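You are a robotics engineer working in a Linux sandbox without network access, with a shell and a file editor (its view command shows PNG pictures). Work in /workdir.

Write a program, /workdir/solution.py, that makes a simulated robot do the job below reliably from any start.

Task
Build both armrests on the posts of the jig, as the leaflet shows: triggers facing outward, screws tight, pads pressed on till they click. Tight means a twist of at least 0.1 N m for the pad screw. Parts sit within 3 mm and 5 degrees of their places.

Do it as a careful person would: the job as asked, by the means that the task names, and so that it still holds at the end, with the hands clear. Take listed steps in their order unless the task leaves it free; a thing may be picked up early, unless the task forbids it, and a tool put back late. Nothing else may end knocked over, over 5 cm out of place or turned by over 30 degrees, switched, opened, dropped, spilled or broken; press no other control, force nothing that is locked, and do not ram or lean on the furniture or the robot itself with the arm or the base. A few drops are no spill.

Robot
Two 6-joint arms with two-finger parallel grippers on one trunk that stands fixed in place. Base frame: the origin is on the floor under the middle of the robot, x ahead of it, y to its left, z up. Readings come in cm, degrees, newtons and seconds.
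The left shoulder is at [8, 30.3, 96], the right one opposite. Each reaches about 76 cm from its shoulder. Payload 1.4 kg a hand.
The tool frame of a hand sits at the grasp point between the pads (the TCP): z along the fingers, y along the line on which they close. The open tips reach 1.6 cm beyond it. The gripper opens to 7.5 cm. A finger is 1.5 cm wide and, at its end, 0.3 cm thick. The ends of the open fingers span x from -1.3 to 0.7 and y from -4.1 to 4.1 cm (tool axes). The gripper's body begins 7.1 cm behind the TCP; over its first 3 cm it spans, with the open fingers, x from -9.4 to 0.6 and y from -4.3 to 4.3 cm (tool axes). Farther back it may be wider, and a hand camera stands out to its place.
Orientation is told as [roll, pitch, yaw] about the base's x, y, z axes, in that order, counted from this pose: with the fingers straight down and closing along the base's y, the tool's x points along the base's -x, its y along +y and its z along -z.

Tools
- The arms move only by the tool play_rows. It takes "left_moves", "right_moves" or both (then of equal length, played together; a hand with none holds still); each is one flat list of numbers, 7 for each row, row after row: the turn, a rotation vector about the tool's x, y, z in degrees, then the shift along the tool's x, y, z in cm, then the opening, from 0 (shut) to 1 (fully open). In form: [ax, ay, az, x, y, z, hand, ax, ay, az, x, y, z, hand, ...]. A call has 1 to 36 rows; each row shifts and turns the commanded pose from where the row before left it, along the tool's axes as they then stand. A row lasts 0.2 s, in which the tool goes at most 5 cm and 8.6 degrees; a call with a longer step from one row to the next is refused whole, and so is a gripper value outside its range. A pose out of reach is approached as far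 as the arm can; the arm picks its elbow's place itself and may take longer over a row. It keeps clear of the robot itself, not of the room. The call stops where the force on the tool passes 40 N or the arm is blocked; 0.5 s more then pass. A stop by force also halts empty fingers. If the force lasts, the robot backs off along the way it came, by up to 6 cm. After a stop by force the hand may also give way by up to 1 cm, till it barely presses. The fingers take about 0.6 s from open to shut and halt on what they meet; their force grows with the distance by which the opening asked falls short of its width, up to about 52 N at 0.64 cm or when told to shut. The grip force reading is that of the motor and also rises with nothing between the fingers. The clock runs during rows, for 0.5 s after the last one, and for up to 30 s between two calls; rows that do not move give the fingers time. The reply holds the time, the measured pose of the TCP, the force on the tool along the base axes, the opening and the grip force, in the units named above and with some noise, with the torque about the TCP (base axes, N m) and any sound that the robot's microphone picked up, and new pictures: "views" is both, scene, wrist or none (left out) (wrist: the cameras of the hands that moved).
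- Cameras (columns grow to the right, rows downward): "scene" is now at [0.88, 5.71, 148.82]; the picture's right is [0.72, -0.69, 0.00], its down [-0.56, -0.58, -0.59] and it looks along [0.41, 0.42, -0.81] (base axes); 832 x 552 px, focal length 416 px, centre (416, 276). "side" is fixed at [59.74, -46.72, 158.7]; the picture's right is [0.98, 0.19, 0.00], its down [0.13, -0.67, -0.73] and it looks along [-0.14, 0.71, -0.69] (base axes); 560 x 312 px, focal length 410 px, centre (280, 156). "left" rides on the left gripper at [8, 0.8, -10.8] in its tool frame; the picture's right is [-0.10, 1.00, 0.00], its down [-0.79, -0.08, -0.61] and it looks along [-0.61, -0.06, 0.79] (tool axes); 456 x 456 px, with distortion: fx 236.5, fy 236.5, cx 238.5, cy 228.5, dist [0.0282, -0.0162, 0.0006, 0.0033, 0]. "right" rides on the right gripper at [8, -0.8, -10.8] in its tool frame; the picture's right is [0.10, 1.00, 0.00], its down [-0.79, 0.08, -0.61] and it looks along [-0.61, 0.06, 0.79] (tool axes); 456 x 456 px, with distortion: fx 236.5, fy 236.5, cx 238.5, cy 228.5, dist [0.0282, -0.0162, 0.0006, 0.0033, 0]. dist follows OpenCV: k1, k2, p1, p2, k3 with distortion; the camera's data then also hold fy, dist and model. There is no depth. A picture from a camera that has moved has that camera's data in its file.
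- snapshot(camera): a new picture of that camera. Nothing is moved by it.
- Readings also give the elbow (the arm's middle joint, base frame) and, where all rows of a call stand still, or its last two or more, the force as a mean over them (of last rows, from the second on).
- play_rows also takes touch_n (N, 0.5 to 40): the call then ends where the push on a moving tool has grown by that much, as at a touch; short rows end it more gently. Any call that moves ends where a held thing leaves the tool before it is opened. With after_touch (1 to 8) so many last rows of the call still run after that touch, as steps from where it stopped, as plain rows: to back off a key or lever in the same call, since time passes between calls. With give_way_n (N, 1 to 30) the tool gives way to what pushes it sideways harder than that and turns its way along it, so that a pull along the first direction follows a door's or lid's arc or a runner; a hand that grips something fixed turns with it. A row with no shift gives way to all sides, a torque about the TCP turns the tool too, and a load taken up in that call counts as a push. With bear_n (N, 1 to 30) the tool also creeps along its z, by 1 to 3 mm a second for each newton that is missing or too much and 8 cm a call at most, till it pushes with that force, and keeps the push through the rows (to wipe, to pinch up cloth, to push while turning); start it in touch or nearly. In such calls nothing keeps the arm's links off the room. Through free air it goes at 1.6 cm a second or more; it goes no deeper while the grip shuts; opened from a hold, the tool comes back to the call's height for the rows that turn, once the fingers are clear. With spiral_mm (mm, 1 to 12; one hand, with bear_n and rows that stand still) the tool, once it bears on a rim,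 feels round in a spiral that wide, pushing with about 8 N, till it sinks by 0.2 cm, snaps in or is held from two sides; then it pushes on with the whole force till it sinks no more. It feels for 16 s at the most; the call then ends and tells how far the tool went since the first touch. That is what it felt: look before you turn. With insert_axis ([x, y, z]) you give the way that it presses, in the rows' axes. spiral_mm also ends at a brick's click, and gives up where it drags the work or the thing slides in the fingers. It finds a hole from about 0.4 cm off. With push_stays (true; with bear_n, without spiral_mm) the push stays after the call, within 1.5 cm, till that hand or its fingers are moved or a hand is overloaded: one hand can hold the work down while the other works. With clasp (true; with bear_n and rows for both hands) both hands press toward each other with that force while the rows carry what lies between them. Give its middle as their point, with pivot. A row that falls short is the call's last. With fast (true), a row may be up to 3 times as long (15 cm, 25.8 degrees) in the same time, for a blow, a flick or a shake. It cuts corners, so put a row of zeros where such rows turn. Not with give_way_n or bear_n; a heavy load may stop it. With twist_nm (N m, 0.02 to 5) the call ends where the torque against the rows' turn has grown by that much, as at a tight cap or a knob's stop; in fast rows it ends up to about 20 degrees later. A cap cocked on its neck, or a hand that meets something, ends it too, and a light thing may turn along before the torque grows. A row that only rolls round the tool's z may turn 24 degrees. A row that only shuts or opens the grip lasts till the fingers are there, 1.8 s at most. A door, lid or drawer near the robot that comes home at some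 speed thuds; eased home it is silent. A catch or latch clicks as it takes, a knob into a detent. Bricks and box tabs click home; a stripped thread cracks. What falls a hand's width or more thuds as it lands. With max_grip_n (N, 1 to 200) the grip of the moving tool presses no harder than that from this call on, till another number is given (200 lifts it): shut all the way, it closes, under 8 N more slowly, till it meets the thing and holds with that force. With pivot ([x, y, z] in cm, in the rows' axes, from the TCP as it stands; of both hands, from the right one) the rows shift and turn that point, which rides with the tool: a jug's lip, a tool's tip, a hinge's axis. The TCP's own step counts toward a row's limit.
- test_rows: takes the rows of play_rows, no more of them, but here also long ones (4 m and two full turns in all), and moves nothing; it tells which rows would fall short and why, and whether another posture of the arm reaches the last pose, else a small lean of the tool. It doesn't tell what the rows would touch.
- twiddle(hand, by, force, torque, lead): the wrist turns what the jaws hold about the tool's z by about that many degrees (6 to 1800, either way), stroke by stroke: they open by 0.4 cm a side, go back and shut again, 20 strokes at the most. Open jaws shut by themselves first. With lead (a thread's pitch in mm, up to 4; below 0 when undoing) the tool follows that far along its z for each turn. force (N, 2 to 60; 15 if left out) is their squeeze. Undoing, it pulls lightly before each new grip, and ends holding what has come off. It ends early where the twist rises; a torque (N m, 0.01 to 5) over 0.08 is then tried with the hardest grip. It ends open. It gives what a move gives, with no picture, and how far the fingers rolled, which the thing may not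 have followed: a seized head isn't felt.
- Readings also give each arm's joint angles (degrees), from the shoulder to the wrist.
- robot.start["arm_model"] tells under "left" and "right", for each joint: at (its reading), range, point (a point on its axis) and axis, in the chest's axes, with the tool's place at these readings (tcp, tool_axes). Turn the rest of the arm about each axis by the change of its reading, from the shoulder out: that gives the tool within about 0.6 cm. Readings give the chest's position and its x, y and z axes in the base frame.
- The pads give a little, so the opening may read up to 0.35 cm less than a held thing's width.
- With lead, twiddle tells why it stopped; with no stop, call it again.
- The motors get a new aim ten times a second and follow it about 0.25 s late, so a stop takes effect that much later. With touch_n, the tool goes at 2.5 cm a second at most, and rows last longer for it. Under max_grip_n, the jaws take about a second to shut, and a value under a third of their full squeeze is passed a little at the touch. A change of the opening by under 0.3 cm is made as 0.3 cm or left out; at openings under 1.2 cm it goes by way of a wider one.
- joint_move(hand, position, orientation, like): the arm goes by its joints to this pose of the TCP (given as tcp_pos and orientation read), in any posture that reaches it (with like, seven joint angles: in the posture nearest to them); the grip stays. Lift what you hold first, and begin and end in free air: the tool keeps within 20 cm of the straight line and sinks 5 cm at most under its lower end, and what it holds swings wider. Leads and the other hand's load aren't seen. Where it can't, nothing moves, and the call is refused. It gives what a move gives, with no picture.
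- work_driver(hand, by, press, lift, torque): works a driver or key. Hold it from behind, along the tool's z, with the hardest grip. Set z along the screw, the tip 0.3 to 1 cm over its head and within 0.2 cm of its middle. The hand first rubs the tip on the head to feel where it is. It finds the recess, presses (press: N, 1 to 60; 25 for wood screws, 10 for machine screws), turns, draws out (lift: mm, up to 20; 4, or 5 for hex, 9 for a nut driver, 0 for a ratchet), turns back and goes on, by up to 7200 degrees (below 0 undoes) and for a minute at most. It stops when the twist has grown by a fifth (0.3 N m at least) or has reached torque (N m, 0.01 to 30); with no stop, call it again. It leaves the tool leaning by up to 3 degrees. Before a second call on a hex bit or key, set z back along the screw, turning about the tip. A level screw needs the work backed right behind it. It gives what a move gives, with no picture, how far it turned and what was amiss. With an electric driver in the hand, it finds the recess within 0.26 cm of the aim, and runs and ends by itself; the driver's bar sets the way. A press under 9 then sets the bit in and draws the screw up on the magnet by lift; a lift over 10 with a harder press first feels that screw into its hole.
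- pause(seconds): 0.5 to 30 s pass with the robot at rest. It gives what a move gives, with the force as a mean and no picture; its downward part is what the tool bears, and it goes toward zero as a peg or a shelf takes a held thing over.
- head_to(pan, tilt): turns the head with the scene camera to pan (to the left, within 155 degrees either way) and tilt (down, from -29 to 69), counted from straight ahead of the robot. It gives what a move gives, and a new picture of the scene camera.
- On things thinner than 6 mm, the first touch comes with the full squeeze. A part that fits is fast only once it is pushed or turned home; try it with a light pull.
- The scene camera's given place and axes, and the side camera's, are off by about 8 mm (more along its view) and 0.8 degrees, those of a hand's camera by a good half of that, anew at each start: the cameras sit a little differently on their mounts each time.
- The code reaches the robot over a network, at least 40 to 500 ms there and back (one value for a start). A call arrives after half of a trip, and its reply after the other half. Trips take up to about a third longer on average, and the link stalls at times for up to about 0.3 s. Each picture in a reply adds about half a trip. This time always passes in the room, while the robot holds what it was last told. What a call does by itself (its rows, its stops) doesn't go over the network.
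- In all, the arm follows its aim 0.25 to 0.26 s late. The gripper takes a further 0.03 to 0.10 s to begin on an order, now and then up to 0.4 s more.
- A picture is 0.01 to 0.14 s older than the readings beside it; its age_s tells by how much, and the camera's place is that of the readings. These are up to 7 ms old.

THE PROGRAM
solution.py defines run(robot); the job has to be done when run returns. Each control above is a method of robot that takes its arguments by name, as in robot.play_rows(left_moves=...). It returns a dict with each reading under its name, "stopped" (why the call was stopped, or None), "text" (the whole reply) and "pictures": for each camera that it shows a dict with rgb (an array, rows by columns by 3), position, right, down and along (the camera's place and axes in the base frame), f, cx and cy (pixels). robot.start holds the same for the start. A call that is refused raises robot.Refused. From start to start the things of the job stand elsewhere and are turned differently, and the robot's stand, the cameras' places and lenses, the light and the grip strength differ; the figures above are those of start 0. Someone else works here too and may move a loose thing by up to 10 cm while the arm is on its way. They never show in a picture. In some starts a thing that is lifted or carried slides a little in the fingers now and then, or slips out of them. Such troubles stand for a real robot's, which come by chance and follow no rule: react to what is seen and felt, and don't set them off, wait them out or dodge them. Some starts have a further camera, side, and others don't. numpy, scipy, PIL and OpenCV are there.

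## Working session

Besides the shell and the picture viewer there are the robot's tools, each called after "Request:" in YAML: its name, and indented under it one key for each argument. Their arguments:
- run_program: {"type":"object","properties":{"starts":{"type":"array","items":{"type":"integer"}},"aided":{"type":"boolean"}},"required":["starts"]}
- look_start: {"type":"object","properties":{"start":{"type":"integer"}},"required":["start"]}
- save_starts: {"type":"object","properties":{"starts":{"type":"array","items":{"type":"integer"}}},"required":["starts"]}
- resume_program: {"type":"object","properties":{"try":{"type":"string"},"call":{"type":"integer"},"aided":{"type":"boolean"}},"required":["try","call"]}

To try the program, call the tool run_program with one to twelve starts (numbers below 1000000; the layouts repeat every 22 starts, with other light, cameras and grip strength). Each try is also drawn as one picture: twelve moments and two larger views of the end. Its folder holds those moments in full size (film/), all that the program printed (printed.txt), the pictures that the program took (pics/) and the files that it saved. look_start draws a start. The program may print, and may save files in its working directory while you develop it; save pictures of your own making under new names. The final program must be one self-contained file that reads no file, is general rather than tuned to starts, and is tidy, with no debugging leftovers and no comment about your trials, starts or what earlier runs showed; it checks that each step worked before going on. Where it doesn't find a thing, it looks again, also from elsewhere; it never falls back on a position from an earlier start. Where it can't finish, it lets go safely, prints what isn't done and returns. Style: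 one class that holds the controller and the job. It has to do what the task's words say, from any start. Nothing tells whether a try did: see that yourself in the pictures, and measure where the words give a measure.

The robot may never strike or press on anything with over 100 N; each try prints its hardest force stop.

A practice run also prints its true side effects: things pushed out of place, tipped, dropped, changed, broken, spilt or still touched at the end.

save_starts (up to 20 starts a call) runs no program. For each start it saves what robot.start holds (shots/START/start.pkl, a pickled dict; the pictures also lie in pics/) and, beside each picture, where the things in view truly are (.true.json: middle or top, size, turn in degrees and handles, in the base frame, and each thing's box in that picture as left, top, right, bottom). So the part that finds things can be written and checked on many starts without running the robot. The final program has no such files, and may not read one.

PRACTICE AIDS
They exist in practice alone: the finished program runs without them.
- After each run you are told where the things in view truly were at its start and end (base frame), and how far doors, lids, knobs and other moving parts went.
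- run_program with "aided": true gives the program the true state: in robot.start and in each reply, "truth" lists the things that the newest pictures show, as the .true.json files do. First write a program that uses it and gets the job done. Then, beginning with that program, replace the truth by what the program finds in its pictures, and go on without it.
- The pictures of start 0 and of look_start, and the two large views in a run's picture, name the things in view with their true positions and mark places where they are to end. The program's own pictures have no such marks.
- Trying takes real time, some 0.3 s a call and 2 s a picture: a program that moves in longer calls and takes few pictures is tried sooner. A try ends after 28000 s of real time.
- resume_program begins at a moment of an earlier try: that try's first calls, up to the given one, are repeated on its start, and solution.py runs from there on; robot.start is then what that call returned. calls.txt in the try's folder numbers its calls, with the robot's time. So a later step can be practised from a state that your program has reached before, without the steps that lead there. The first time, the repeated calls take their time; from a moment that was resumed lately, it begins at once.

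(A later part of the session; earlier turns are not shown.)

```bash
cd /workdir && cat src/c_motion.py
```

```text
class ArmrestBuilder:
    def __init__(self, robot):
        self.robot = robot
        self.random = np.random.default_rng(0)
        self.reply = robot.start
        self.things, self.sounds, self.posts, self.doubtful = [], [], [], []
        self.driver, self.counted, self.setbacks, self.last_seen = None, False, 0, np.zeros(3)
        self.arms = {name: Record(name=name, side=side, nominal=Record(side=side, base=shift(6, 30 * side, 96)),
                                  base=shift(6, 30 * side, 96), offset=np.zeros(6), backlash=BACKLASH,
                                  slack=np.zeros(6), load=np.zeros(6), friction=np.ones(6), read=None, held=None, grip=None,
                                  opening=min(robot.start[name + '_opening'], FULL_OPENING))
                     for name, side in SIDES.items()}
        self.take_readings(robot.start)
        for arm in self.arms.values():
            arm.aim, arm.usual_base = arm.read.copy(), arm.base
            arm.lens = make_view(robot.start['pictures'][arm.name], None, [])
            arm.mount = arm.given_mount = inv(arm.read_pose) @ picture_pose(robot.start['pictures'][arm.name])

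    # ------------------------------------------------------------ readings

    def call(self, control, **arguments):
        reply = getattr(self.robot, control)(**arguments)
        if 'left_tcp_pos' in reply:
            self.take_readings(reply)
        self.sounds += [line for line in reply['text'].split('\n') if line.startswith('heard')]
        return reply

    def take_readings(self, reply):
        self.reply = reply
        for arm in self.arms.values():
            roll, pitch, yaw = reply[arm.name + '_orientation']
            arm.read_pose = shift(*reply[arm.name + '_tcp_pos']) @ rot(Z, yaw) @ rot(Y, pitch) @ rot(X, roll) @ FINGERS_DOWN
            coarse = np.delete(reply[arm.name + '_joint angles'], 2)
            weights = np.array([6, 6, 6, 1, 1, 1])
            misses = to_step(inv(forward(arm.nominal, coarse + NUDGES)) @ arm.read_pose) * weights
            slope = (misses[0] - misses[1:]).T / NUDGES.max()
            read = coarse + np.linalg.solve(slope.T @ slope + np.eye(6), slope.T @ misses[0])
            if arm.read is not None:
                arm.slack = np.clip(arm.slack - (read - arm.read), -arm.backlash, arm.backlash)
            arm.read = read
            arm.width = reply[arm.name + '_opening']
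            if arm.held:
                arm.held.pose = self.tool(arm) @ arm.grip

    def joints(self, arm):
        return arm.read + arm.offset + arm.slack

    def tool(self, arm):
        return forward(arm, self.joints(arm))

    def other(self, arm):
        return self.arms['right' if arm.name == 'left' else 'left']

    # ------------------------------------------------------------ collisions

    def obstacles(self, ignore=()):
        frames, halves = [], []
        for thing in self.things:
            if not any(thing is t for t in ignore):
                for box in np.reshape(getattr(thing, 'boxes', None) or BOXES[thing.kind], (-1, 3, 2)):
                    frames.append(inv(thing.pose @ shift(*box.mean(1))))
                    halves.append((box[:, 1] - box[:, 0]) / 2)
        return frames, halves

    def body(self, arm, q, opening):
        """Spheres on the hand, and spheres on the links of the arm."""
        poses = link_poses(arm, q)
        links = np.concatenate([place_beads(pose, spheres) for pose, spheres in zip(poses, ARM)], -2)
        return place_beads(poses[3], hand_beads(opening)), links

    def clearance(self, arm, q, opening=None, ignore=(), table=True, load=True, partner=True, spare=0):
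        """Gap between the arm at joint angles q (..., 6) and everything else; spare is given up of the allowance round its bulky parts."""
        hand, links = self.body(arm, q, arm.width if opening is None else opening)
        if arm.held and load:
            hand = np.concatenate([hand, place_beads(forward(arm, q) @ arm.grip, box_beads(BOXES[arm.held.kind]))], -2)
        spheres = np.concatenate([hand, links], -2)
        spheres[..., 3] = np.maximum(spheres[..., 3] - spare, 0)
        gap = box_gap(spheres, *self.obstacles([arm.held, *ignore]))
        bulky = spheres if table else spheres[..., 2 * len(FINGER):2 * len(FINGER) + len(PALM), :]
        gap = np.minimum(gap, (bulky[..., 2] - bulky[..., 3]).min(-1) - TABLE)
        commanded = place_beads(forward(arm.nominal, q - arm.offset), BULK)
        gap = np.minimum(gap, box_gap(commanded, [shift(4, 0, -60)], [np.array([20.7, 38, 41])]))
        if partner:
            gap = np.minimum(gap, self.apart(arm, q, self.joints(self.other(arm))))
        return gap

    def apart(self, arm, q, other_q):
        """Gap between the arm at joint angles q (..., 6) and the other arm at other_q."""
        ours, theirs = self.outline(arm, q)[..., None, :], self.outline(self.other(arm), other_q)
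        return (norm(ours[..., :3] - theirs[:, :3]) - ours[..., 3] - theirs[:, 3]).min((-1, -2))

    def outline(self, arm, q):
        """A few large spheres round a whole arm, to keep the two arms apart."""
        poses = link_poses(arm, q)
        hand = np.array([[0, 0, 0, 3], [-1.5, 0, -3.5, 4.5], [-2, 0, -7, 6], [-7, 0, -7, 6], [-4.4, 0, -13, 4.5],
                         [3, 0, -12, 2.5], [8.7, 0, -12, 3]])
        return np.concatenate([place_beads(pose, spheres) for pose, spheres in zip(poses, ARM + [hand])], -2)

    def headroom(self):
        """How high over the table the hands travel: above any loose part, wherever it may have been put."""
        return 4.0 if self.posts and not self.open_seats('column') else 9.7

    # ------------------------------------------------------------ moving

    def play(self, arm, aims, hold=0, **options):
        """Send commanded joint angles to the arm as rows; returns the last reply."""
        rows, last = [], arm.aim
        for aim in np.clip(aims, *(LIMITS + [-2.6, 2.6]).T):
            for count in itertools.count(1):
                poses = forward(arm.nominal, np.linspace(last, aim, count + 1))
                steps = to_step(inv(poses[:-1]) @ poses[1:])
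                if norm(steps[:, :3]).max() < 4.8 and norm(steps[:, 3:]).max() < 8.4:
                    break
            rows += [[*step[3:], *step[:3]] for step in steps]
            last = aim
        rows += [[0] * 6] * hold
        for first in range(0, len(rows), 36):
            moves = [float(v) for row in rows[first:first + 36] for v in (*row, arm.opening / FULL_OPENING)]
            extra = {k: v for k, v in options.items() if k != 'views' or first + 36 >= len(rows)}
            reply = self.call('play_rows', **{arm.name + '_moves': moves}, **extra)
            if reply['stopped'] or 'out of reach' in reply['text']:
                arm.aim, arm.load = arm.read.copy(), np.zeros(6)
                reply['stopped'] = reply['stopped'] or 'out of reach'
                if 'left the tool' in reply['stopped'] and arm.held:
                    self.lose(arm)
                return reply
        arm.aim = np.array(last)
        return reply

    def lose(self, arm):
        thing, arm.held = arm.held, None
        if thing is self.driver:
            thing.pose = self.holder.pose @ DRIVER_STOWED
        else:
            self.forget(thing)
        raise Trouble('the %s is not in the fingers' % thing.kind)

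    def lead(self, arm, q, push=None):
        """How far the command has to lie beyond the joints to bear what is held, and for a push: a point of the tool and its force."""
        torques = joint_torques(arm, q, *push) if push else np.zeros(6)
        if arm.held:
            part = PARTS[arm.held.kind]
            torques += joint_torques(arm, q, apply(arm.grip, part.middle), [0, 0, part.weight])
        return torques / STIFFNESS

    def bear(self, arm, q, point, force):
        """With the joints at q, push down at a point of the tool. The push lasts till the next move."""
        arm.load = self.lead(arm, q, (point, [0, 0, -force]))
        return self.play(arm, [q - arm.offset + arm.load])

    def lean(self, arm, goal, point, force, rows=5, stay=5):
        """Ease toward a tool pose against whatever is touched, with a force at a point of the tool and a slight tremor."""
        q = inverse(arm, goal)
        if joint_room(q) < -3:
            raise Trouble('a pose is out of reach')
        arm.load = self.lead(arm, q, (point, force))
        aims = np.linspace(arm.aim, q - arm.offset + arm.load, rows + 1)
        aims = [*aims[1:], *[aims[-1]] * stay]
        sizes = ([0.75] * len(aims) + TREMOR)[-len(aims):]
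        return self.play(arm, [aim + (-1) ** k * sizes[k] * WRIST for k, aim in enumerate(aims)])

    def drive(self, arm, path, learn=0.8, shake=True, push=None, widen=0.5, **options):
        """Move through true joint angles. The large joints are led by their friction; a slight tremor frees the wrist of its own."""
        aims, last, way, shaken = [], self.joints(arm), np.zeros(6), WRIST & shake
        rest = arm.read + np.clip(arm.aim - arm.load - arm.read, -0.5, 0.5)
        for q in path:
            moving = (abs(q - last) > 0.03) | shaken
            way, last = np.where(moving, np.copysign(1, q - last), way), np.where(moving, q, last)
            arm.load = self.lead(arm, last, push)
            friction = arm.friction * (FRICTION_PLAY + FRICTION_BY_REACH * norm((forward(arm, last) - arm.base)[:2, 3]))
            slack_aim = np.where(way == 0, rest, last - arm.offset + way * arm.backlash) + arm.load
            aims.append(slack_aim + way * friction * ~shaken)
        aims += [aims[-1]] * 2 + [slack_aim] * (len(TREMOR) - 3 if shake else 1)
        sizes = [0.75] * (len(aims) - len(TREMOR)) + TREMOR
        reply = self.play(arm, [aim + (-1) ** k * sizes[k] * shaken for k, aim in enumerate(aims)], **options)
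        if reply['stopped'] and arm.held is self.driver is not None and abs(last - self.joints(arm)).max() < 8:
            # The sag under the driver's weight can pass for a blocked arm.
            reply = self.play(arm, [slack_aim])
        if reply['stopped']:
            raise Trouble('the %s arm was stopped: %s' % (arm.name, reply['stopped']))
        arm.last_move = Record(way=way, goal=last, friction=friction)
        self.learn(arm, learn, widen)

    def learn(self, arm, share=0.8, widen=0.5):
        """Make up for a share of the last move's miss from now on; widen is the part of it that is put down to friction."""
        move = arm.last_move
        short = share * move.way * (move.goal - self.joints(arm))
        wider = np.clip(arm.friction * (1 + widen * ~WRIST * short / move.friction), 0.7, 1.4) / arm.friction
        arm.friction = arm.friction * wider
        arm.aim = arm.aim - move.way * (short - (wider - 1) * move.friction)

    def line_joints(self, arm, goal, start=None, step=1.0):
        start = self.tool(arm) if start is None else start
        turn = to_step(inv(start) @ goal)
        count = int(1 + max(norm(turn[:3]) / step, norm(turn[3:]) / (3 * step)))
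        return inverse(arm, np.array([start @ from_step(turn * k / count) for k in range(1, count + 1)]))

    def line(self, arm, goal, step=1.0, **options):
        path = self.line_joints(arm, goal, step=step)
        if joint_room(path).min() < -3:
            raise Trouble('a straight move is out of reach')
        self.drive(arm, path, **options)

    def route(self, arm, goal, attempts=150, margin=2.5):
        """Joint angles of a free way to goal, if need be from two trees that grow toward each other; None if none is found."""
        start = self.joints(arm)
        opening = max(arm.opening, arm.width)
        ends, headroom = self.clearance(arm, np.array([start, goal]), opening), self.headroom()

        def free(a, b):
            q = np.linspace(a, b, int(2 + abs(b - a) @ [0.8, 0.8, 0.6, 0.3, 0.25, 0.15] / 1.5))
            tools = forward(arm, np.vstack([q, start, goal]))
            heights, ways = altitude(tools), tools[:-2, None, :3, 3] - tools[-2:, :3, 3]
            floor = (heights[-2:] - 2.5 / margin + 0.3 * margin * norm(ways[..., :2])).min(1)
            need = (ends - 0.25 / margin + 0.1 * margin * norm(ways)).min(1)
            return (heights[:-2] >= np.minimum(floor, headroom)).all() and (self.clearance(arm, q, opening) >= np.minimum(need, margin)).all()

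        def ladder(q):
            ways, tool = [[q]], forward(arm, q)
            rungs = [inverse(arm, shift(z=headroom + 1 - altitude(tool)) @ tool)] * int(altitude(tool) < headroom)
            for shoulder, elbow in ((q[1] - 6, q[2] - 2), (q[1] - 12, q[2] + 2), (q[1] - 22, q[2] + 10), PARKED[1:3]):
                rungs.append(np.clip([q[0], shoulder, elbow, q[1:4].sum() - shoulder - elbow - 3, *q[4:]], *LIMITS.T))
            for rung in rungs:
                if joint_room(rung) >= 0 and free(ways[-1][-1], rung):
                    ways.append(ways[-1] + [rung])
            return ways

        def shortened(way):
            k = 0
            while k < len(way) - 2:
                if free(way[k], way[k + 2]):
                    del way[k + 1]
                else:
                    k += 1
            return way[1:]

        if free(start, goal):
            return [goal]
        trees = [ladder(start), ladder(goal)]
        for k in range(max(map(len, trees))):
            near, far = (tree[min(k, len(tree) - 1)] for tree in trees)
            if k and free(near[-1], far[-1]):
                return shortened(near + far[::-1])
        for attempt in range(attempts):
            near, far = trees[attempt % 2], trees[1 - attempt % 2]
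            wish = start + (goal - start) * self.random.random() + self.random.normal([0, -10, 0, 0, 0, 0], [15, 20, 20, 25, 20, 30])
            branch = min(near, key=lambda way: norm(way[-1] - wish))
            node = branch[-1] + (wish - branch[-1]) * min(1, self.random.uniform(8, 45) / norm(wish - branch[-1]))
            if joint_room(node) > 0 and free(branch[-1], node):
                near.append(branch + [node])
                facing = min(far, key=lambda way: norm(way[-1] - node))
                if free(node, facing[-1]):
                    return shortened((near[-1] + facing[::-1])[::-1 if attempt % 2 else 1])
        return None

    def travel(self, arm, goal, **options):
        """Go through free air to joint angles or to a tool pose."""
        arm.base = arm.usual_base
        goal = inverse(arm, goal) if goal.ndim == 2 else goal
        if joint_room(goal) < -3:
            raise Trouble('a pose is out of reach')
        if not self.other(arm).held and self.apart(arm, goal, self.joints(self.other(arm))) < 3.5 - 2 * (not arm.held):
            self.park(self.other(arm))
        way = self.route(arm, goal)
        if way is None:
            way = self.route(arm, goal, 150, 1.5) or self.route(arm, goal, 300, 0.6)
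            if way is None:
                raise Trouble('no free way for the %s arm' % arm.name)
            self.note('NARROW', arm.name, self.joints(arm), goal)
            corners = [self.joints(arm)] + way
            way = [q for a, b in zip(corners, way) for q in np.linspace(a, b, int(2 + norm(b - a) / 3))[1:]]
        before = way[-2] if len(way) > 1 else self.joints(arm)
        ease = goal + (before - goal) * min(1, 2 / (norm(before - goal) + 1e-6))
        self.drive(arm, way[:-1] + [ease, goal], learn=1, shake=False, widen=0, **options)

    def shoulder_arc(self, arm, point):
        """The way that a point of the tool goes for each degree of the shoulder joint."""
        spots = apply(forward(arm, self.joints(arm) + NUDGES[[0, 2]]), point)
        return (spots[1] - spots[0]) / NUDGES.max()

    def settle(self, arm, goal, point, low, high, tolerance=0.05, tries=10, turn=1.2):
        """Hold a point of the tool between two heights over its place at the goal pose, so that the shoulder joint alone lowers it there."""
        arc = self.shoulder_arc(arm, point)
        wanted = apply(goal, point) + (low + high) / 2 * arc / arc[2]
        tolerances = np.array([tolerance, tolerance, (high - low) / 2, 1.2, 1.2, turn])

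        def error(q):
            pose = forward(arm, q)
            miss = wanted - apply(pose, point)
            lean = Rotation.from_matrix(goal[:3, :3] @ pose[:3, :3].T).as_rotvec(degrees=True)
            return np.r_[miss[:2] - miss[2] * arc[:2] / arc[2], miss[2], lean] / tolerances

        for _ in range(tries):
            q = self.joints(arm)
            miss = error(q)
            self.note('  settle', miss * tolerances, q)
            if abs(miss).max() < 1:
                return True
            slope = np.array([miss - error(q + nudge) for nudge in NUDGES[1:]]).T / NUDGES.max()
            for large in ([], [0], [2], [0, 2], [1], [0, 1], [1, 2], [0, 1, 2]):
                used, change = large + [3, 4, 5], np.zeros(6)
                change[used] = np.linalg.solve(slope[:, used].T @ slope[:, used] + 0.05 * np.eye(len(used)), slope[:, used].T @ miss)
                if abs(miss - slope @ change).max() < (0.5 if large else 0.9):
                    break
            self.drive(arm, [q + change])
        return abs(error(self.joints(arm))).max() < 1

    def dip(self, arm, point, depth):
        """Lower a point of the tool with the shoulder joint alone; returns how far it went."""
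        before, turn = apply(self.tool(arm), point)[2], -depth / self.shoulder_arc(arm, point)[2]
        self.drive(arm, self.joints(arm) + np.outer([0.33, 0.67, 1], [0, turn, 0, 0, 0, 0]), learn=0, shake=False)
        return before - apply(self.tool(arm), point)[2]

    def probe(self, arm, point, depth, clear):
        """Lower a point of the tool by depth, or till it rests on something and the wrist yields. The first part of the way is clear."""
        sunk, extra, wrist = 0, 0, arm.read[3:5]
        for _ in range(7):
            sunk += self.dip(arm, point, depth - sunk + extra)
            yielded = abs(arm.read[3:5] - wrist).max()
            self.note('  probe', depth, sunk, extra, arm.read[3:5] - wrist, arm.friction[1])
            if yielded > (0.22 if sunk > clear else 0.5):
                return
            if extra == 0 and not clear < sunk < depth:
                self.learn(arm)
            else:
                extra += 0.2
            if sunk > depth - 0.1 or extra > 0.9:
                return

    def hoist(self, arm, point, height):
        for _ in range(5):
            if height > 0.12:
                height += self.dip(arm, point, -height)
                self.learn(arm)

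    def jaws(self, arm, opening, force=200, **options):
        """Open or shut the fingers with the joints at rest."""
        arm.opening = float(np.clip(opening, 0, FULL_OPENING))
        return self.play(arm, [arm.aim], hold=2, max_grip_n=force, **options)
```

```bash
cd /workdir && cat src/d_look.py src/b1_shapes.py
```

```text
    # ------------------------------------------------------------ looking

    def robot_bodies(self):
        """Both arms as they stand now; returns the hands by name, and all parts that can hide something."""
        hands, parts = {}, []
        for arm in self.arms.values():
            poses = link_poses(arm, self.joints(arm))
            hand = hands[arm.name] = body('palm', poses[3], sigma=HAND_DOUBT)
            parts += [hand, body('camera', np.eye(4), hand)] + finger_bodies(hand, arm.width)
            parts += [body(kind, pose) for kind, pose in zip(('upper arm', 'forearm', 'wrist'), poses)]
        return hands, parts

    def views(self, *arms):
        """What the cameras of these hands see now."""
        hands, parts = self.robot_bodies()
        found = []
        for arm in arms:
            picture = self.reply['pictures'].get(arm.name) or self.call('snapshot', camera=arm.name)['pictures'][arm.name]
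            hand = hands[arm.name]
            view = make_view(picture, body('block', arm.mount, hand), [p for p in parts if p.kind != 'camera' or p.parent is not hand])
            view.hand, view.hands, view.arm = hand, hands, arm
            found.append(view)
        return found

    def head_view(self, pan, tilt):
        picture = self.call('head_to', pan=float(pan), tilt=float(tilt))['pictures']['scene']
        return make_view(picture, body('block', picture_pose(picture)), self.robot_bodies()[1])

    def viewpoints(self, arm, target, near, far, gap=2.0, clear=True, count=3000):
        """Joint angles from which the hand's camera looks at a point, and the ways from the point to the camera."""
        random = self.random.uniform
        outward = np.degrees(np.arctan2(target[1] - 30 * arm.side, target[0] - 6))
        tools = (rot(Z, outward + random(-50, 50, count)) @ rot(Y, random(-85, 30, count)) @ rot(X, random(-45, 45, count))
                 @ FINGERS_DOWN @ rot(Z, random(-110, 110, count)))
        rays = unit(np.c_[random(-0.25, 0.25, count), random(-0.5, -0.3, count), np.ones(count)]) * random(near, far, (count, 1))
        cameras = tools @ arm.mount
        tools[:, :3, 3] = target - cameras[:, :3, 3] - (cameras[:, :3, :3] @ rays[..., None])[..., 0]
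        q = inverse(arm, tools)
        q = q[(joint_room(q) > 2) & (altitude(tools) > self.headroom())]
        eyes = (forward(arm, q) @ arm.mount)[:, :3, 3]
        if clear:
            hands, parts = self.robot_bodies()
            partner = [(part, 0.2) for part in parts if hands[self.other(arm).name] in lineage(part)]
            free = ~hidden(eyes, target, partner + [(thing, -0.05) for thing in self.things if thing.kind not in SHINY])
            q, eyes = q[free], eyes[free]
        q, eyes = q[:450], eyes[:450]
        gaps = [self.clearance(arm, q[k:k + 150], max(arm.width, arm.opening)) for k in range(0, len(q), 150)]
        free = np.concatenate(gaps + [[]]) > gap
        return q[free], eyes[free] - target

    def go_and_look(self, arm, goal):
        self.travel(arm, goal, hold=3, views='wrist')
        return self.views(arm)[0]

    def trust(self, arm, hand):
        """Till its next long move, reckon the arm's pose from where a fit has found its hand."""
        arm.base = world(hand) @ inv(hand.pose) @ arm.base

    def astir(self, arm):
        return abs(self.joints(arm) - PARKED).max() > 8

    def park(self, *arms):
        """Swing arms out of the way; where one hems the other in, that one goes first."""
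        arms = list(filter(self.astir, arms))
        if arms and self.apart(arms[0], self.joints(arms[0]), self.joints(self.other(arms[0]))) < 8 and not self.route(arms[0], PARKED, 20):
            arms = [self.other(arms[0]), arms[0]]
        for arm in arms:
            self.travel(arm, PARKED)

    # ------------------------------------------------------------ the bench

    def find_jig(self, view):
        """The jig in a picture, starting from its red clamp; None if it isn't there."""
        best, least = None, 0.6
        for spots in patches(view, (view.colour[..., 0] > 0.7) & (view.colour[..., 1] > -0.2), 40, TABLE + 2.5):
            centre = spots.mean(0)
            _, spread, axes = np.linalg.svd(spots - centre, full_matrices=False)
            length, width = spread[:2] * np.sqrt(12 / len(spots))
            if 5 < length < 12 and 1.5 < width < 4.5 and norm(centre[:2]) < 95:
                ahead = axes[0] * np.sign(axes[0] @ centre)
                jig = body('jig', flat(*centre[:2], np.degrees(np.arctan2(ahead[1], ahead[0]))), sigma=[2, 2, 2, 3, 3, 6])
                seen, share = fit([(view, jig)], [jig], (10, 8, 6, 4, 3, 2, 2), 6)[0]
                if seen > 150 and share > least:
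                    best, least = jig, share
        return best

    def set_up(self):
        """Find the jig and the driver, and note what stands round the working area."""
        self.things = [zone(np.eye(4), (10, 100, -100, 100, 0, TABLE + 10))]
        self.park(*self.arms.values())
        pan, tilt = self.robot.start['head pan, tilt']
        for turn in (0, 25, -25, 50, -50):
            view = self.head_view(pan + turn, tilt)
            jig = self.find_jig(view)
            if jig:
                break
        else:
            raise Trouble('the jig was not found')
        eye, seen = world(view.camera)[:3, 3], world(jig)
        centre = eye + (seen[:3, 3] - eye) * (TABLE - eye[2]) / (seen[2, 3] - eye[2])
        self.jig = body('jig', flat(*centre[:2], yaw_of(seen)))
        self.things += [self.jig, zone(self.jig.pose, *SURROUNDINGS)]
        self.find_driver()
        self.calibrate()
        del self.things[0]
        grid = np.array(list(itertools.product(*(np.arange(*span, 2.0) for span in WORKING_AREA.T), [0.4])))
        cells = apply(self.jig.pose, grid)
        self.cells = cells[(np.hypot(cells[:, 0] - 6, abs(cells[:, 1]) - 30) < 76) & (cells[:, 0] > 17)]
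        self.posts = [Record(side=side, parts={}, plan={}, driven={}, tight=set()) for side in (1, -1)]
        for post, kind in itertools.product(self.posts, ('column', 'plate')):
            seat = self.seats(kind, post)[0]
            post.plan[kind] = body(kind, seat.host.pose @ seat.offset)

    def overview(self):
        """The head camera's view of the working area, set true by the jig."""
        self.park(*self.arms.values())
        x, y = self.jig.pose[:2, 3]
        view = self.head_view(np.degrees(np.arctan2(y, x)) + self.random.uniform(-6, 6), 55)
        view.camera.sigma = 0.8
        fit([(view, self.jig)], self.things, (8, 6, 4, 3, 2, 2), 8)
        accept(view.camera)
        view.camera.sigma = None
        return view

    def find_driver(self):
        for _ in range(3):
            view = self.overview()
            for spots in patches(view, (view.colour[..., 1] > 0.55) & (view.colour[..., 0] < 0), 150, TABLE + 17.5):
                if norm(spots.mean(0) - self.jig.pose[:3, 3]) < 45:
                    foot = body('block', flat(*spots.mean(0)[:2], yaw_of(self.jig.pose)), sigma=[2, 2, 0.05, 0.1, 0.1, 2])
                    pair = [body('driver', DRIVER_STOWED, foot), body('holder', np.eye(4), foot)]
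                    if fit([(view, item) for item in pair], pair, (8, 6, 4, 3, 2, 2), 5)[:, 1].min() > 0.6:
                        self.driver, self.holder = (body(item.kind, world(item)) for item in pair)
                        self.things += [self.driver, self.holder]
                        return
        raise Trouble('the electric driver was not found')

    # ------------------------------------------------------------ calibration

    def calibrate(self):
        """Learn where the arms and their cameras truly are, from pictures of the jig and of the fingers."""
        records, guess = [], np.zeros(len(CALIBRATION_DOUBT))
        for arm in self.arms.values():
            self.park(self.other(arm))
            options, rays = self.viewpoints(arm, apply(self.jig.pose, [-3, 0, 3]), 22, 40, 3)
            rays, novelty, taken, fingers = unit(rays), 0, 0, []
            for opening in (7.5, 6, 4.5, 3.2) * 4:
                k = np.argmax((novelty if taken else rays[:, 2]) - 0.0015 * norm(options - self.joints(arm)))
                change = np.minimum(norm(rays - rays[k]), 0.6) + 0.003 * np.minimum(norm(options - options[k]), 100)
                novelty = np.minimum(novelty, change) if taken else change
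                arm.opening = opening
                view = self.go_and_look(arm, inverse(arm, forward(Record(side=arm.side, base=arm.base), options[k])))
                if len(fingers) < 4:
                    fingers.append((view, arm.width))
                    self.place_camera(arm, fingers)
                jig = self.sight_jig(view)
                if jig:
                    records.append(Record(arm=arm, read=arm.read, slack=arm.slack / arm.backlash.clip(1e-6), seen=inv(world(view.camera)) @ world(jig),
                                          weight=np.linalg.cholesky(np.linalg.inv(jig.covariance + np.diag(VIEW_NOISE) ** 2)).T))
                    guess = self.solve_calibration(records, guess)
                    taken += 1
                else:
                    rays[k, 2] = -9
                if taken == 10:
                    break
            if taken < 5:
                raise Trouble('the %s camera could not be calibrated' % arm.name)

    def place_camera(self, arm, pictures):
        """Find where a hand's camera sits from pictures of its fingers, given as (view, opening)."""
        results = []
        for x, y in sorted(itertools.product((0, -0.6, 0.6), repeat=2), key=norm):
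            camera = body('block', arm.given_mount @ shift(x, y), sigma=[0.4, 0.4, 0.7, 0.3, 0.3, 0.3])
            views = [Record(**{**vars(view), 'camera': camera, 'robot_parts': finger_bodies(None, width)}) for view, width in pictures]
            share = fit([(view, finger) for view in views for finger in view.robot_parts[:2]], [], (6, 4, 3, 2, 2), 6)[:, 1].mean()
            results.append((share, world(camera)))
            if share > 0.9:
                break
        arm.given_mount = max(results, key=first)[1]
        self.note('camera', len(results), max(results, key=first)[0], arm.given_mount[:3, 3])

    def sight_jig(self, view):
        """The jig as a hand's camera sees it, though the camera's pose be some degrees off; None if it can't be made out."""
        clamp, nudge = apply(self.jig.pose, [0, 0, 2.3]), np.zeros(3)
        red = patches(view, (view.colour[..., 0] > 0.7) & (view.colour[..., 1] > -0.2), 150, clamp[2])
        red = [spots for spots in red if norm(spots.mean(0) - clamp) < 7]
        if red:
            nudge = np.vstack(red).mean(0) - clamp
        for offset, turn, slide in ((0, 0, 8), (1, 0, 10), (1, 4, 10), (1, -4, 10), (1, 0, 20), (1, 8, 14), (1, -8, 14)):
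            jig = body('jig', shift(*offset * nudge) @ self.jig.pose @ rot(Z, turn), sigma=[2, 2, 2, 4, 4, 4])
            seen, share = fit([(view, jig)], [jig], (10, 8, 6, 4, 3, 2, 2), slide)[0]
            if seen > 150 and share > 0.72:
                return jig
        return None

    def solve_calibration(self, records, guess):
        """Fit joint offsets, shoulders and camera mounts so that all sightings put the jig in one place."""
        def models(x):
            away = self.jig.pose @ inv(self.jig.pose @ flat(*x[:3], 0))
            for arm, p in zip(self.arms.values(), x[3:].reshape(2, -1)):
                yield arm, Record(side=arm.side, offset=p[:6], base=away @ arm.nominal.base @ from_step(SHOULDER_SAG + p[6:12]),
                                  mount=arm.given_mount @ from_step(p[12:18]), backlash=BACKLASH + [p[18], 0, 0, 0, 0, 0])

        def misses(x):
            found = [x / CALIBRATION_DOUBT]
            for arm, model in models(x):
                own = [(r.read + model.offset + r.slack * model.backlash, r.seen, r.weight) for r in records if r.arm is arm]
                if own:
                    q, seen, weights = map(np.array, zip(*own))
                    found.append((weights @ to_step(inv(self.jig.pose) @ forward(model, q) @ model.mount @ seen)[..., None]).ravel())
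            return np.concatenate(found)

        best = least_squares(misses, guess, loss='soft_l1', f_scale=2, x_scale=CALIBRATION_DOUBT, max_nfev=15).x
        for arm, model in models(best):
            vars(arm).update(vars(model), usual_base=model.base, backlash=abs(model.backlash))
        return best

    # ------------------------------------------------------------ loose parts

    def loose(self, kind):
        return [thing for thing in self.things if thing.kind == kind and thing.loose]

    def forget(self, thing):
        self.things = [other for other in self.things if other is not thing]
        if thing.sure:
            self.last_seen, self.counted = thing.pose[:3, 3], False

    def take_stock(self, view, centre, reach):
        """Bring the list of loose parts up to date with what a view shows round a place; notes which of them it shows for sure."""
        view.hand.sigma, view.shown = None, []
        eye = world(view.camera)[:3, 3]
        earlier = [thing for thing in self.things if thing.loose and norm(thing.pose[:2, 3] - centre[:2]) < reach]
        known = [thing for thing in self.things if thing not in earlier]
        for kind in LOOKS:
            for score, pose in detect(view, kind, known, centre, reach, 4 + 4 * (kind in SHINY), 9):
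                distance = norm(pose[:3, 3] - eye)
                place = apply(inv(self.jig.pose), pose[:3, 3])
                if not (WORKING_AREA[0] < place[:2]).all() or not (place[:2] < WORKING_AREA[1]).all():
                    continue
                plain = bool(kind not in SHINY or distance < 32)
                sure, good = plain and score > (0.5 if kind in ('plate', 'pad', 'trigger') else 0), score > (0.25 if plain or kind == 'spring' else 0.15)
                if good and plain:
                    pose, share = recognise(view, kind, pose, known)
                    good = share > 0.55 and score + share > 1.12
                if good:
                    twin = min((t for t in earlier if t.kind == kind), key=lambda t: norm(t.pose[:2, 3] - pose[:2, 3]), default=None)
                    if twin is None or norm(twin.pose[:2, 3] - pose[:2, 3]) > (1.8 if kind in SHINY else 4):
                        twin = body(kind, pose)
                        twin.loose, twin.distance = True, np.inf
                        self.things.append(twin)
                    else:
                        earlier.remove(twin)
                    if distance < max(twin.distance, PARTS[kind].distance + 6):
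                        twin.pose, twin.distance, twin.score = pose, distance, score
                    twin.sure |= sure
                    known.append(twin)
                    view.shown += [twin] * sure
        for thing in earlier:
            middle = apply(thing.pose, [PARTS[thing.kind].middle])
            if in_view(view, middle, known)[0] and norm(middle[0] - eye) < (max(thing.distance + 10, 32) if thing.kind in SHINY else 150):
                if not thing.sure or likeness(view.colour[silhouettes(view, [thing], 0) > 0], thing.kind).mean() < 0.2:
                    self.forget(thing)
        view.hand.sigma = HAND_DOUBT
        self.note('stock', centre[:2], [(t.kind[:3], *t.pose[:2, 3].round().astype(int).tolist(), round(t.score, 2)) for t in known if t.loose and (t in view.shown or reach > 20)])

    def survey(self):
        """Take stock of the whole working area with the head camera."""
        view = self.overview()
        view.hand = Record()
        self.take_stock(view, apply(self.jig.pose, [-5, 0, 0]), 60)
        self.unseen = np.where(in_view(view, self.cells, self.things), 0.1, 1.0) + (norm((self.cells - self.last_seen)[:, :2]) < 13)

    def examine(self, place, distance):
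        """Look down on a place from close by, and take stock there; returns the view, if there is a way to one."""
        self.unseen[norm(self.cells - place) < 10] *= 0.5
        distance = max(distance, self.headroom() + 14)
        for extra in (0, 7, 15):
            options = []
            for arm in self.arms.values():
                if not arm.held:
                    q, rays = self.viewpoints(arm, place, distance - 3 + extra, distance + 3 + extra)
                    merits = np.minimum(unit(rays)[:, 2], 0.93) + 0.1 * np.sign(place[1]) * arm.side - 0.0007 * norm(q - self.joints(arm))
                    options += [(merit + self.random.uniform(0, 0.05), arm, goal) for merit, goal in zip(merits, q)]
            if options and (max(options, key=first)[0] > 0.5 or extra == 15):
                _, arm, goal = max(options, key=first)
                self.park(self.other(arm))
                arm.opening = FULL_OPENING
                view = self.go_and_look(arm, goal)
                self.take_stock(view, place, 13)
                near = (norm(self.cells - place) < 12) & (norm(self.cells - world(view.camera)[:3, 3]) < 31)
                self.unseen[near & in_view(view, self.cells, self.things)] *= 0.05
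                return view
        return None

    def look_at(self, thing):
        """See a loose thing anew from close by; returns the view and the thing, which is None if it is not there."""
        place = apply(thing.pose, PARTS[thing.kind].middle)
        place[2] = place_beads(thing.pose, box_beads(BOXES[thing.kind]))[:, 2].max() + 0.1
        for _ in range(1 + (thing.sure or thing.score > 0.4)):
            view = self.examine(place, PARTS[thing.kind].distance)
            seen = [other for other in view.shown if other.kind == thing.kind] if view else []
            if seen:
                break
        if thing not in seen:
            self.forget(thing)
        return view, min(seen, key=lambda other: norm(other.pose[:3, 3] - place), default=None)

    def locate(self, kind, count, sweep=True):
        """Look about till so many loose parts of a kind are known for sure; returns whether they are."""
        while sum(thing.sure for thing in self.loose(kind)) < count:
            guesses = [thing for thing in self.loose(kind) if not thing.sure]
            free = box_gap(np.c_[self.cells, np.zeros(len(self.cells))][:, None], *self.obstacles()) > 0.2
            hopes = (norm(self.cells[:, None] - self.cells) < 9) @ (self.unseen * free)
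            if guesses:
                self.look_at(max(guesses, key=lambda thing: thing.score))
            elif sweep and hopes.max() > 1.2:
                self.examine(self.cells[(hopes * free).argmax()], 20)
            else:
                return False
        return True


# ---------------------------------------------------------------- what the arms must keep clear of

# Boxes (x0, x1, y0, y1, z0, z1) in the frame of each kind of thing.
BOXES = {
    'jig': [(-6, 6, -12.5, 12.5, 0, 1.5), (-4, 4, -1.2, 1.2, 0, 2.7), (-2.2, 2.2, -7.9, 7.9, 0, 2),
            (-1.8, 1.8, 6.1, 7.9, 0, 9.5), (-1.8, 1.8, -7.9, -6.1, 0, 9.5), (-14, -11, -8, 8, 0, 1.55)],
    'column': [(-1.6, 1.6, -2.5, 2.5, 0, 6), (-1.9, 1.9, -4.8, 4.8, 6, 8.4)],
    'trigger': [(-2.45, 2.45, -1.2, 1.2, 0, 1.55)],
    'spring': [(-0.55, 0.55, -0.55, 0.55, 0, 1.9)],
    'plate': [(-2, 2, -7, 7, 0, 0.2), (-2, -1.75, -7, 7, 0, 1.1), (1.75, 2, -7, 7, 0, 1.1)],
    'screw': [(-0.5, 0.5, -0.5, 0.5, 0, 0.4), (-0.27, 0.27, -0.27, 0.27, -1.4, 0)],
    'pad': [(-2.8, 2.8, -10, 10, 0, 2.8)],
    'driver': [(-2.1, 2.1, -2.1, 2.1, 11.4, 22), (-3, 1.4, -1.4, 1.4, 8.6, 11.4), (-0.3, 0.3, -0.3, 0.3, 0, 8.6)],
    'holder': [(-3.3, 3.7, -13.7, 5.2, 0, 7.1), (-1.7, 1.7, -10.2, -6.8, 7.1, 19.8)],
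    'block': [(-1, 1, -1, 1, -1, 1)],
}


# In the frame of the jig: where parts may lie, and the leaflet, the wall and the next bench.
WORKING_AREA = np.array([[-48, -52], [22, 56]])
SURROUNDINGS = [(16, 40, -8, 45, 0, 28), (25, 40, -100, 100, 0, 60), (-60, 40, 58, 100, 0, 24)]
STEPS = ['column', 'trigger', 'spring', 'plate', 'screw', 'pad']
FINGERTIPS, FINGER_ENDS = [0.1, 0, 1.1], [0.1, 0, 1.5]
PAD_HEIGHT = 2.72
SEARCH = [(0, 0)] * 4 + [(r * np.cos(a), r * np.sin(a)) for r, a in zip(0.04 * np.sqrt(np.arange(3, 13)), 2.4 * np.arange(10))]
DRIVER_STOWED = shift(z=0.6)


def box_beads(boxes, spacing=1.2):
    points = []
    for box in np.reshape(boxes, (-1, 3, 2)):
        axes = [np.linspace(a, b, int(2 + (b - a) / spacing)) for a, b in box]
        grid = np.array(list(itertools.product(*axes)))
        points.append(grid[((grid == box[:, 0]) | (grid == box[:, 1])).sum(1) >= 2])
    points = np.vstack(points)
    return np.c_[points, np.zeros(len(points))]


class Trouble(Exception):
    """A step did not work."""


SCREW_LYING = shift(z=0.48) @ rot(Y, 78)

# The ways in which a part can lie on the table, the usual one first, and the turn after which it looks the same.
RESTS = {
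    'column': [(np.eye(4), 180)],
    'trigger': [(np.eye(4), 180)],
    'spring': [(np.eye(4), 1)],
    'plate': [(np.eye(4), 180)],
    'screw': [(shift(x=0.4) @ SCREW_LYING, 360), (shift(z=0.44) @ rot(Y, 180), 1)],
    'pad': [(np.eye(4), 180)],
}


def facts(count, middle, marks, entry, mouth=None, stand=0, aim=0.05, turn=1.2, weight=0, squeeze=30, distance=19, steep=0.3):
    """What is known of a kind of part.

    marks: the points that must come to their places, the leading one first
    entry, mouth, stand: heights over its seat at which it can first touch, meets its hole, and comes to rest
    aim, turn: how truly it has to be held there (cm, degrees)
    weight, squeeze: in newtons
    distance: from how far a hand's camera sees it best
    steep: the sine of the angle from above at which its seat should be watched"""
    mouth = mouth or entry
    return Record(**locals())


PARTS = {
    'column': facts(2, [0, 0, 5], [[0, 0, 0], [0, 0, 3]], 6.0, aim=0.07, weight=0.8, squeeze=200, distance=25),
    'trigger': facts(2, [0, 0, 0.7], [[-1.35, 0, 0], [-2.4, 0, 0], [0.5, 0, 0]], 1.62, aim=0.045, turn=0.8),
    'spring': facts(2, [0, 0, 0.9], [[0, 0, 0], [0, 0, 0.5]], 1.03, turn=5, squeeze=20),
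    'plate': facts(2, [0, 0, 0.3], [[0, 0, 0.2], [0, 3.6, 0.2], [0, -3.6, 0.2]], 0.77, turn=0.5, weight=0.6, squeeze=40, distance=22),
    'screw': facts(4, [0, 0, -0.4], [[0, 0, -1.4], [0, 0, -0.8]], 1.4, 1.17, 0.68, turn=5, distance=18, steep=0.65),
    'pad': facts(2, [0, 0, 1.3], [[0, 0, 0], [0, 7, 0], [0, -7, 0]], 1.1, aim=0.04, turn=0.3, weight=1.0, squeeze=40, distance=28),
    'driver': facts(1, [0, 0, 15], [[0, 0, 0], [0, 0, 4]], 6.5, 6.1, aim=0.1, turn=3, weight=4.0, squeeze=200, distance=26),
    'bit': facts(0, [0, 0, 15], [[0, 0, 0], [0, 0, 4]], 0.93, stand=0.62, aim=0.06, turn=5, steep=0.5),
    'holder': facts(0, [0, 0, 7], [[0, 0, 7]], 0),
}

# Height of each part's seat over the foot of the column (of a column: over the table), and the turns in which it fits there.
SEATS = {'column': (3.5, [0]), 'trigger': (6.85, [0]), 'spring': (7.35, range(0, 360, 30)), 'plate': (8.4, [0, 180]),
         'screw': (8.6, range(0, 360, 10)), 'bit': (8.79, range(0, 360, 10)), 'pad': (0, [0, 180])}


def holes(post):
    """The places of the far and the near screw along the top of a post's column."""
    return -3.6 * post.side, 3.6 * post.side


def grasp(pose, width, cost=0.0, release=0.0, twists=(), approach=None):
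    """A tool pose in the frame of a part.

    width: what the fingers meet
    release: how far over its seat they let go of the part
    twists: turns about the upright, in degrees, with which the fingers may also close; the part then turns into line
    approach: the tool's pose at the pick, if the part is to be let go in another"""
    return Record(pose=pose, approach=pose if approach is None else approach, width=width, opening=width + 0.9, cost=cost, release=release, twists=twists)


def screw_grasp(heading, tilt):
    head = apply(SCREW_LYING, [0, 0, 0.16])[0]
    return inv(SCREW_LYING) @ pinch(head + 0.1 * np.cos(np.radians(heading)) * np.sin(np.radians(tilt)), 0, 0.06, heading, tilt)


TILTS, STEEP_TILTS, ACROSS, ALL_ROUND = np.arange(-32, 51, 4.0), np.arange(-30, 66, 5.0), (90, -90), range(-180, 180, 15)

# Grasps with which a part can be put into its seat.
GRASPS = {
    'column': [grasp(pinch(0, y, 6.3, h, t), 3.8, 0.2 * (y * h > 0)) for y in (-2, 2) for h in ACROSS for t in TILTS],
    'trigger': [grasp(pinch(0, 0, 0.6, h, t), 4.9, release=1.15) for h in ACROSS for t in TILTS],
    'spring': [grasp(pinch(0, 0, 1.1, h, t), 1.2, release=0.4) for h in ALL_ROUND[::2] for t in TILTS[::2]],
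    'plate': [grasp(pinch(0, y, 0.2, h, t), 4.0, 0.3 * abs(y)) for y in (-2, 0, 2) for h in ACROSS for t in TILTS],
    'screw': [grasp(screw_grasp(h, t), 0.95, release=0.78) for h in (0, 180) for t in np.arange(-48, 43, 3.0)],
    'pad': [grasp(pinch(0, y, 0.8, h, t), 5.4, 0.3 * abs(y)) for y in (-3, 0, 3) for h in ACROSS for t in TILTS],
    'driver': [grasp(pinch(0, 0, 11.7, 0, t), 4.2) for t in np.arange(56, 89, 2.0)],
}

# Grasps that only bring a part from an awkward place or pose to a better one on the table.
ROUGH_GRASPS = {
    'column': [grasp(pinch(0, y, 6.3, h, t), 3.8, 0.1 * abs(y), twists=(0, -15, 15, -30, 30, -40, 40))
               for y in (-3.3, -2, 2, 3.3) for h in ACROSS for t in STEEP_TILTS],
    'trigger': [grasp(pinch(x, 0, 0.3, h, t), width, twists=(0, -15, 15, -30, 30))
                for x, h, width in ((-1.35, 0, 2.4), (-1.35, 180, 2.4), (0, 90, 4.9), (0, -90, 4.9)) for t in STEEP_TILTS],
    'spring': [grasp(pinch(0, 0, 0.7, 0, t), 1.2, twists=ALL_ROUND) for t in STEEP_TILTS],
    'plate': [grasp(pinch(0, y, 0.15, h, t), 4.0, 0.08 * abs(y), twists=(0, -15, 15, -25, 25, -35, 35))
              for y in (-6, -3, 0, 3, 6) for h in ACROSS for t in STEEP_TILTS],
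    'screw': [grasp(inv(RESTS['screw'][0][0]) @ pinch(0.25, 0, 0.06, 0, t), 0.95, twists=ALL_ROUND) for t in STEEP_TILTS]
             + [grasp(inv(RESTS['screw'][0][0]) @ pinch(0, 0, 0.6, 0, t - 62), 0.5, twists=ALL_ROUND,
                      approach=inv(RESTS['screw'][1][0]) @ pinch(0, 0, 0.95, 0, t)) for t in (38, 46, 54)],
    'pad': [grasp(pinch(0, y, 0.5, h, t), 5.4, 0.08 * abs(y), twists=(0, -12, 12, -22, 22))
            for y in (-7, -5, -2.5, 0, 2.5, 5, 7) for h in ACROSS for t in STEEP_TILTS],
}


def twisted_grasps(thing):
    """The rough grasps of a thing as it lies, each with all its twists."""
    for rough in ROUGH_GRASPS[thing.kind]:
        tool = thing.pose @ rough.approach
        tips = apply(tool, FINGERTIPS)
        if abs(tool[2, 1]) < 0.1 and tool[2, 2] < -0.3:
            for twist in rough.twists:
                angle = np.radians(abs(twist))
                if thing.kind in SHINY:
                    span, cost = rough.width + 0.9 * (thing.kind == 'screw') * np.sin(angle), 0.3 * np.sin(angle)
                else:
                    span, cost = min(rough.width / np.cos(angle) + 1.6 * np.tan(angle), FULL_OPENING - 0.9), 1.4 * angle
                yield Record(**{**vars(rough), 'opening': round(span + 0.9, 1), 'cost': rough.cost + cost,
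                                'approach': inv(thing.pose) @ shift(*tips) @ rot(Z, twist) @ shift(*-tips) @ tool})
```

```bash
cd /workdir && cat hv.sh; cat knock.py; cat off2.py | head -60; cat devb.py; ls runs | tail -3; ls tries 2>/dev/null | tail -3
```

```text
#!/bin/bash
# hv.sh run from to
awk -v a=$2 -v b=$3 '$1>=a && $1<=b' runs/$1/notes.txt | grep -E "^[0-9]+ (hover|probed|down|laid|bit|pad |gripped|run)" | sed -E 's/ hover//; s/(-?)0\./\1./g' | awk '{printf "%s; ", $0} /probed|laid|bit|pad|down|grip|run/ {printf "\n"}'
from off2 import *
def show(run,lo,hi,cxy):
    L=pickle.load(open(f'runs/{run}/log.pkl','rb'));f=sorted(glob.glob(f'runs/{run}/state_0*.pkl'))[0];D=load(f)
    col=body('column',flat(*cxy));box=np.reshape(BOXES['column'],(-1,3,2));B=([inv(col.pose@shift(*b.mean(1))) for b in box],[(b[:,1]-b[:,0])/2 for b in box])
    for i in range(lo,hi+1):
        c,k,d,st=L[i]
        s=''
        for h,a in D.arms.items():
            if h+'_moves' in k:
                restore(D,L,i,[]);q0=L[i-1][3][h]['q'];q1=D.joints(a);T=forward(a.nominal,L[i-1][3][h]['aim']);Q=[q0]
                for r in np.reshape(k[h+'_moves'],(-1,7)):
                    T=T@from_step(np.r_[r[3:6],r[:3]]);Q.append(inverse(a.nominal,T)+a.offset)
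                Q=np.array(Q+[q1]);Q=Q[np.isfinite(Q).all(1)];P=link_poses(a,Q)
                g={nm:box_gap(place_beads(p,sp),*B).min() for nm,p,sp in (('fore',P[1],ARM[1]),('wrist',P[2],ARM[2]),('palm',P[3],PALM),('finger',P[3],hand_beads(a.width)[:2*len(FINGER)]))}
                s+=' %s rows%d q=%s aim-read=%s low=%.1f '%(h,len(Q)-2,fmt(q1),fmt(st[h]['aim']-st[h]['read']),P[3][:,2,3].min())+' '.join('%s %.1f'%x for x in g.items() if x[1]<8)
        print(i,c,s,d.get('stopped'),[ (np.round(t['centre'],1).tolist(),t.get('yaw'),t.get('tilt')) for t in d.get('truth',[]) or [] if t['name']=='arm column' and norm(np.array(t['centre'][:2])-cxy[:2])<15])
if __name__=='__main__':
    show('056_start17',38,42,(57,18,0));show('056_start18',33,37,(62,29,0));show('056_start26',46,50,(57,29,0));show('056_start20',28,33,(35,-24,0))
from dv import *
import devb
class R: start={}
def load(state): return Dev(R,state)
def restore(D,L,i,cams):
    """put D into the state at log index i, with pictures from neighbouring snapshots"""
    for h,a in D.arms.items():
        s=L[i][3][h];a.read=s['read'];a.slack=s['slack'];a.base=s['base'];a.width=s['width'];a.offset=s['offset']
    D.reply={'pictures':{k:v for j in cams for k,v in L[j][2]['pictures'].items()}}
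def pairs(L): return [i for i in range(1,len(L)-1) if L[i][0]==L[i+1][0]=='snapshot' and L[i-1][0]!='snapshot']
def view_at(D,L,i):
    restore(D,L,i,[i]);n=[k for k in L[i][2]['pictures'] if k in('left','right')][0]
    return D.views(D.arms[n])[0]
def loadrun(run,state):
    f=sorted(glob.glob('runs/%s/state_%s*.pkl'%(run,state)))[0];D=load(f);D.out=sys.stdout
    return D,pickle.load(open('runs/%s/log.pkl'%run,'rb'))
import pickle,sys,glob,os,traceback,time
SRC=''.join(open(f).read() for f in sorted(glob.glob('/workdir/src/*.py')))
open('/tmp/SRC.py','w').write(SRC)
exec(compile(SRC,'/tmp/SRC.py','exec'))
np.set_printoptions(precision=2,suppress=True,linewidth=220)
KIND={'arm column':'column','height trigger':'trigger','trigger spring':'spring','pad plate':'plate','pad screw':'screw','arm pad':'pad','electric cross screwdriver':'driver'}
def overlay(view,items,others=None,box=None,sc=2,gam=.75):
    rgb=np.clip(view.rgb,0,255)
    if box is None: box=(0,0,rgb.shape[1],rgb.shape[0])
    x0,y0,x1,y1=box
    im=cv2.warpAffine(rgb,np.array([[sc,0,-x0*sc],[0,sc,-y0*sc]],float),(int((x1-x0)*sc),int((y1-y0)*sc)),flags=cv2.INTER_CUBIC)
    im=(255*(np.clip(im[...,::-1],0,255)/255.)**gam).astype(np.uint8).copy()
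    for it in items:
        p,n,uv,_=outline_points(view,it,items if others is None else others)
        for u,nn in zip((uv-[x0,y0])*sc,n): cv2.circle(im,tuple(int(x) for x in np.round(u*16)),10,(255,255,0),-1,cv2.LINE_AA,4)
    return im
def around(view,p,half): 
    u=project(view,np.array(p,float));return (u[0]-half,u[1]-half,u[0]+half,u[1]+half)
def fmt(a):
    if isinstance(a,np.ndarray): return '['+' '.join('%.2f'%x if abs(x)<10 else '%.0f'%x for x in a.ravel())+']'
    return '%.2f'%a if isinstance(a,(float,np.floating)) else str(a)
import json
class Halt(Exception): pass
class R0: start={}
class Dev(ArmrestBuilder):
    troubles=0
    def __init__(s,robot,state=None):
        s.log=[('start',{},dict(robot.start),{})];s.marks=[];s.out=open('notes.txt','w',buffering=1);s.t0=time.time()
        if state is None: s.n=0;super().__init__(robot)
        else: vars(s).update(pickle.load(open(state,'rb')));s.sounds=[];s.robot=robot;s.reply=robot.start;s.log*=s.n+1;[vars(a).setdefault('lens',make_view(pickle.load(open('/workdir/shots/14/start.pkl','rb'))['pictures'][a.name],None,[])) for a in s.arms.values()];[vars(a).setdefault('friction',np.ones(6)) for a in s.arms.values()];[vars(p).setdefault('driven',{}) for p in s.posts];vars(s).setdefault('last_seen',np.zeros(3))
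    def checkpoint(s,tag):
        if s.counted and not os.path.exists('state_inventory.pkl') and tag!='inventory': s.checkpoint('inventory')
        if not os.path.exists('state_setup.pkl') and tag!='setup': s.checkpoint('setup')
        s.when=s.reply['time_s'];s.truths(tag)
        pickle.dump({k:v for k,v in vars(s).items() if k not in('robot','log','marks','out','t0','reply','troubles')},open('state_%s.pkl'%tag,'wb'));s.note('CHECKPOINT',tag,'t=%.0f real=%.0f'%(s.reply['time_s'],time.time()-s.t0))
    def note(s,*a,pictures=()):
        print(s.n,*map(fmt,a),file=s.out);s.troubles+=a[0]=='TROUBLE'
        for k,(v,items) in enumerate(pictures):
            it=[i for i in items if i.kind not in('jig','finger')][-1] if any(i.kind not in('jig','finger') for i in items) else items[0]
            c=apply(world(it),PARTS[it.kind].marks[0] if it.kind in PARTS else [0,0,0]);half=dict(pad=170,plate=130,column=130,driver=90,trigger=70).get(it.kind,48)
            cv2.imwrite('o%03d_%s_%d.jpg'%(s.n,a[0].split()[0],k),overlay(v,items,box=around(v,c,half),sc=230/half,gam=.7),[1,92])
    def call(s,control,**k):
        if s.robot is not R0:
            lim=json.load(open('/workdir/dev.json'))
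            if time.time()-s.t0>lim['real'] or s.troubles>lim['troubles']: raise Halt('dev limit')
        d=super().call(control,**k);s.n+=1
        s.log.append((control,k,dict(d),{h:dict(q=s.joints(a),aim=a.aim.copy(),read=a.read.copy(),slack=a.slack.copy(),width=a.width,mount=a.mount,held=a.held and a.held.kind,grip=a.grip,base=a.base,offset=a.offset) for h,a in s.arms.items()}))
        if d.get('truth') and d.get('pictures'): s.seen_truth={(t['name'],tuple(t['centre'])):t for t in d['truth'] if t['name'] in KIND}
        extra=[l for l in d['text'].split('\n') if 'sound' in l.lower() or 'click' in l.lower() or 'heard' in l.lower()]
        if d.get('stopped') or extra: s.note('!! stopped',d.get('stopped'),extra)
        return d
    def play(s,arm,aims,**k):
        d=super().play(arm,aims,**k);s.log[-1][3][arm.name]['aim']=arm.aim.copy();return d
    def truths(s,tag):
        T=[t for t in getattr(s,'seen_truth',{}).values()]
        s.note('  truth',' '.join('%s(%.1f %.1f %.1f y%s t%s)'%(KIND[t['name']][:3],*t['centre'],t.get('yaw') and int(t['yaw']),t.get('tilt')) for t in T if t['centre'][2]>79.5 and KIND[t['name']]!='driver' or t.get('tilt',0)>4 and KIND[t['name']]!='screw'))
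    def mark(s,*tag): s.marks.append((len(s.log)-1,*tag))
    def save(s): pickle.dump(s.log,open('log.pkl','wb'));s.note('END t=%.0f real=%.0f cpu=%.0f'%(s.reply['time_s'],time.time()-s.t0,time.process_time()))
    def tell(s,kind,near,cam='scene'):
        d=s.call('snapshot',camera=cam)
        T=[t for t in d.get('truth',[]) if KIND.get(t['name'])==kind and norm(np.array(t['centre'][:2])-near[:2])<9]
        s.note('TRUTH',kind,[(t['centre'],t.get('yaw'),t.get('tilt'),{k:v for k,v in t.items() if k not in('name','centre','size','yaw','tilt','foot_top_z')}) for t in T]);return T
060_start21
060_start26
060_start7
```

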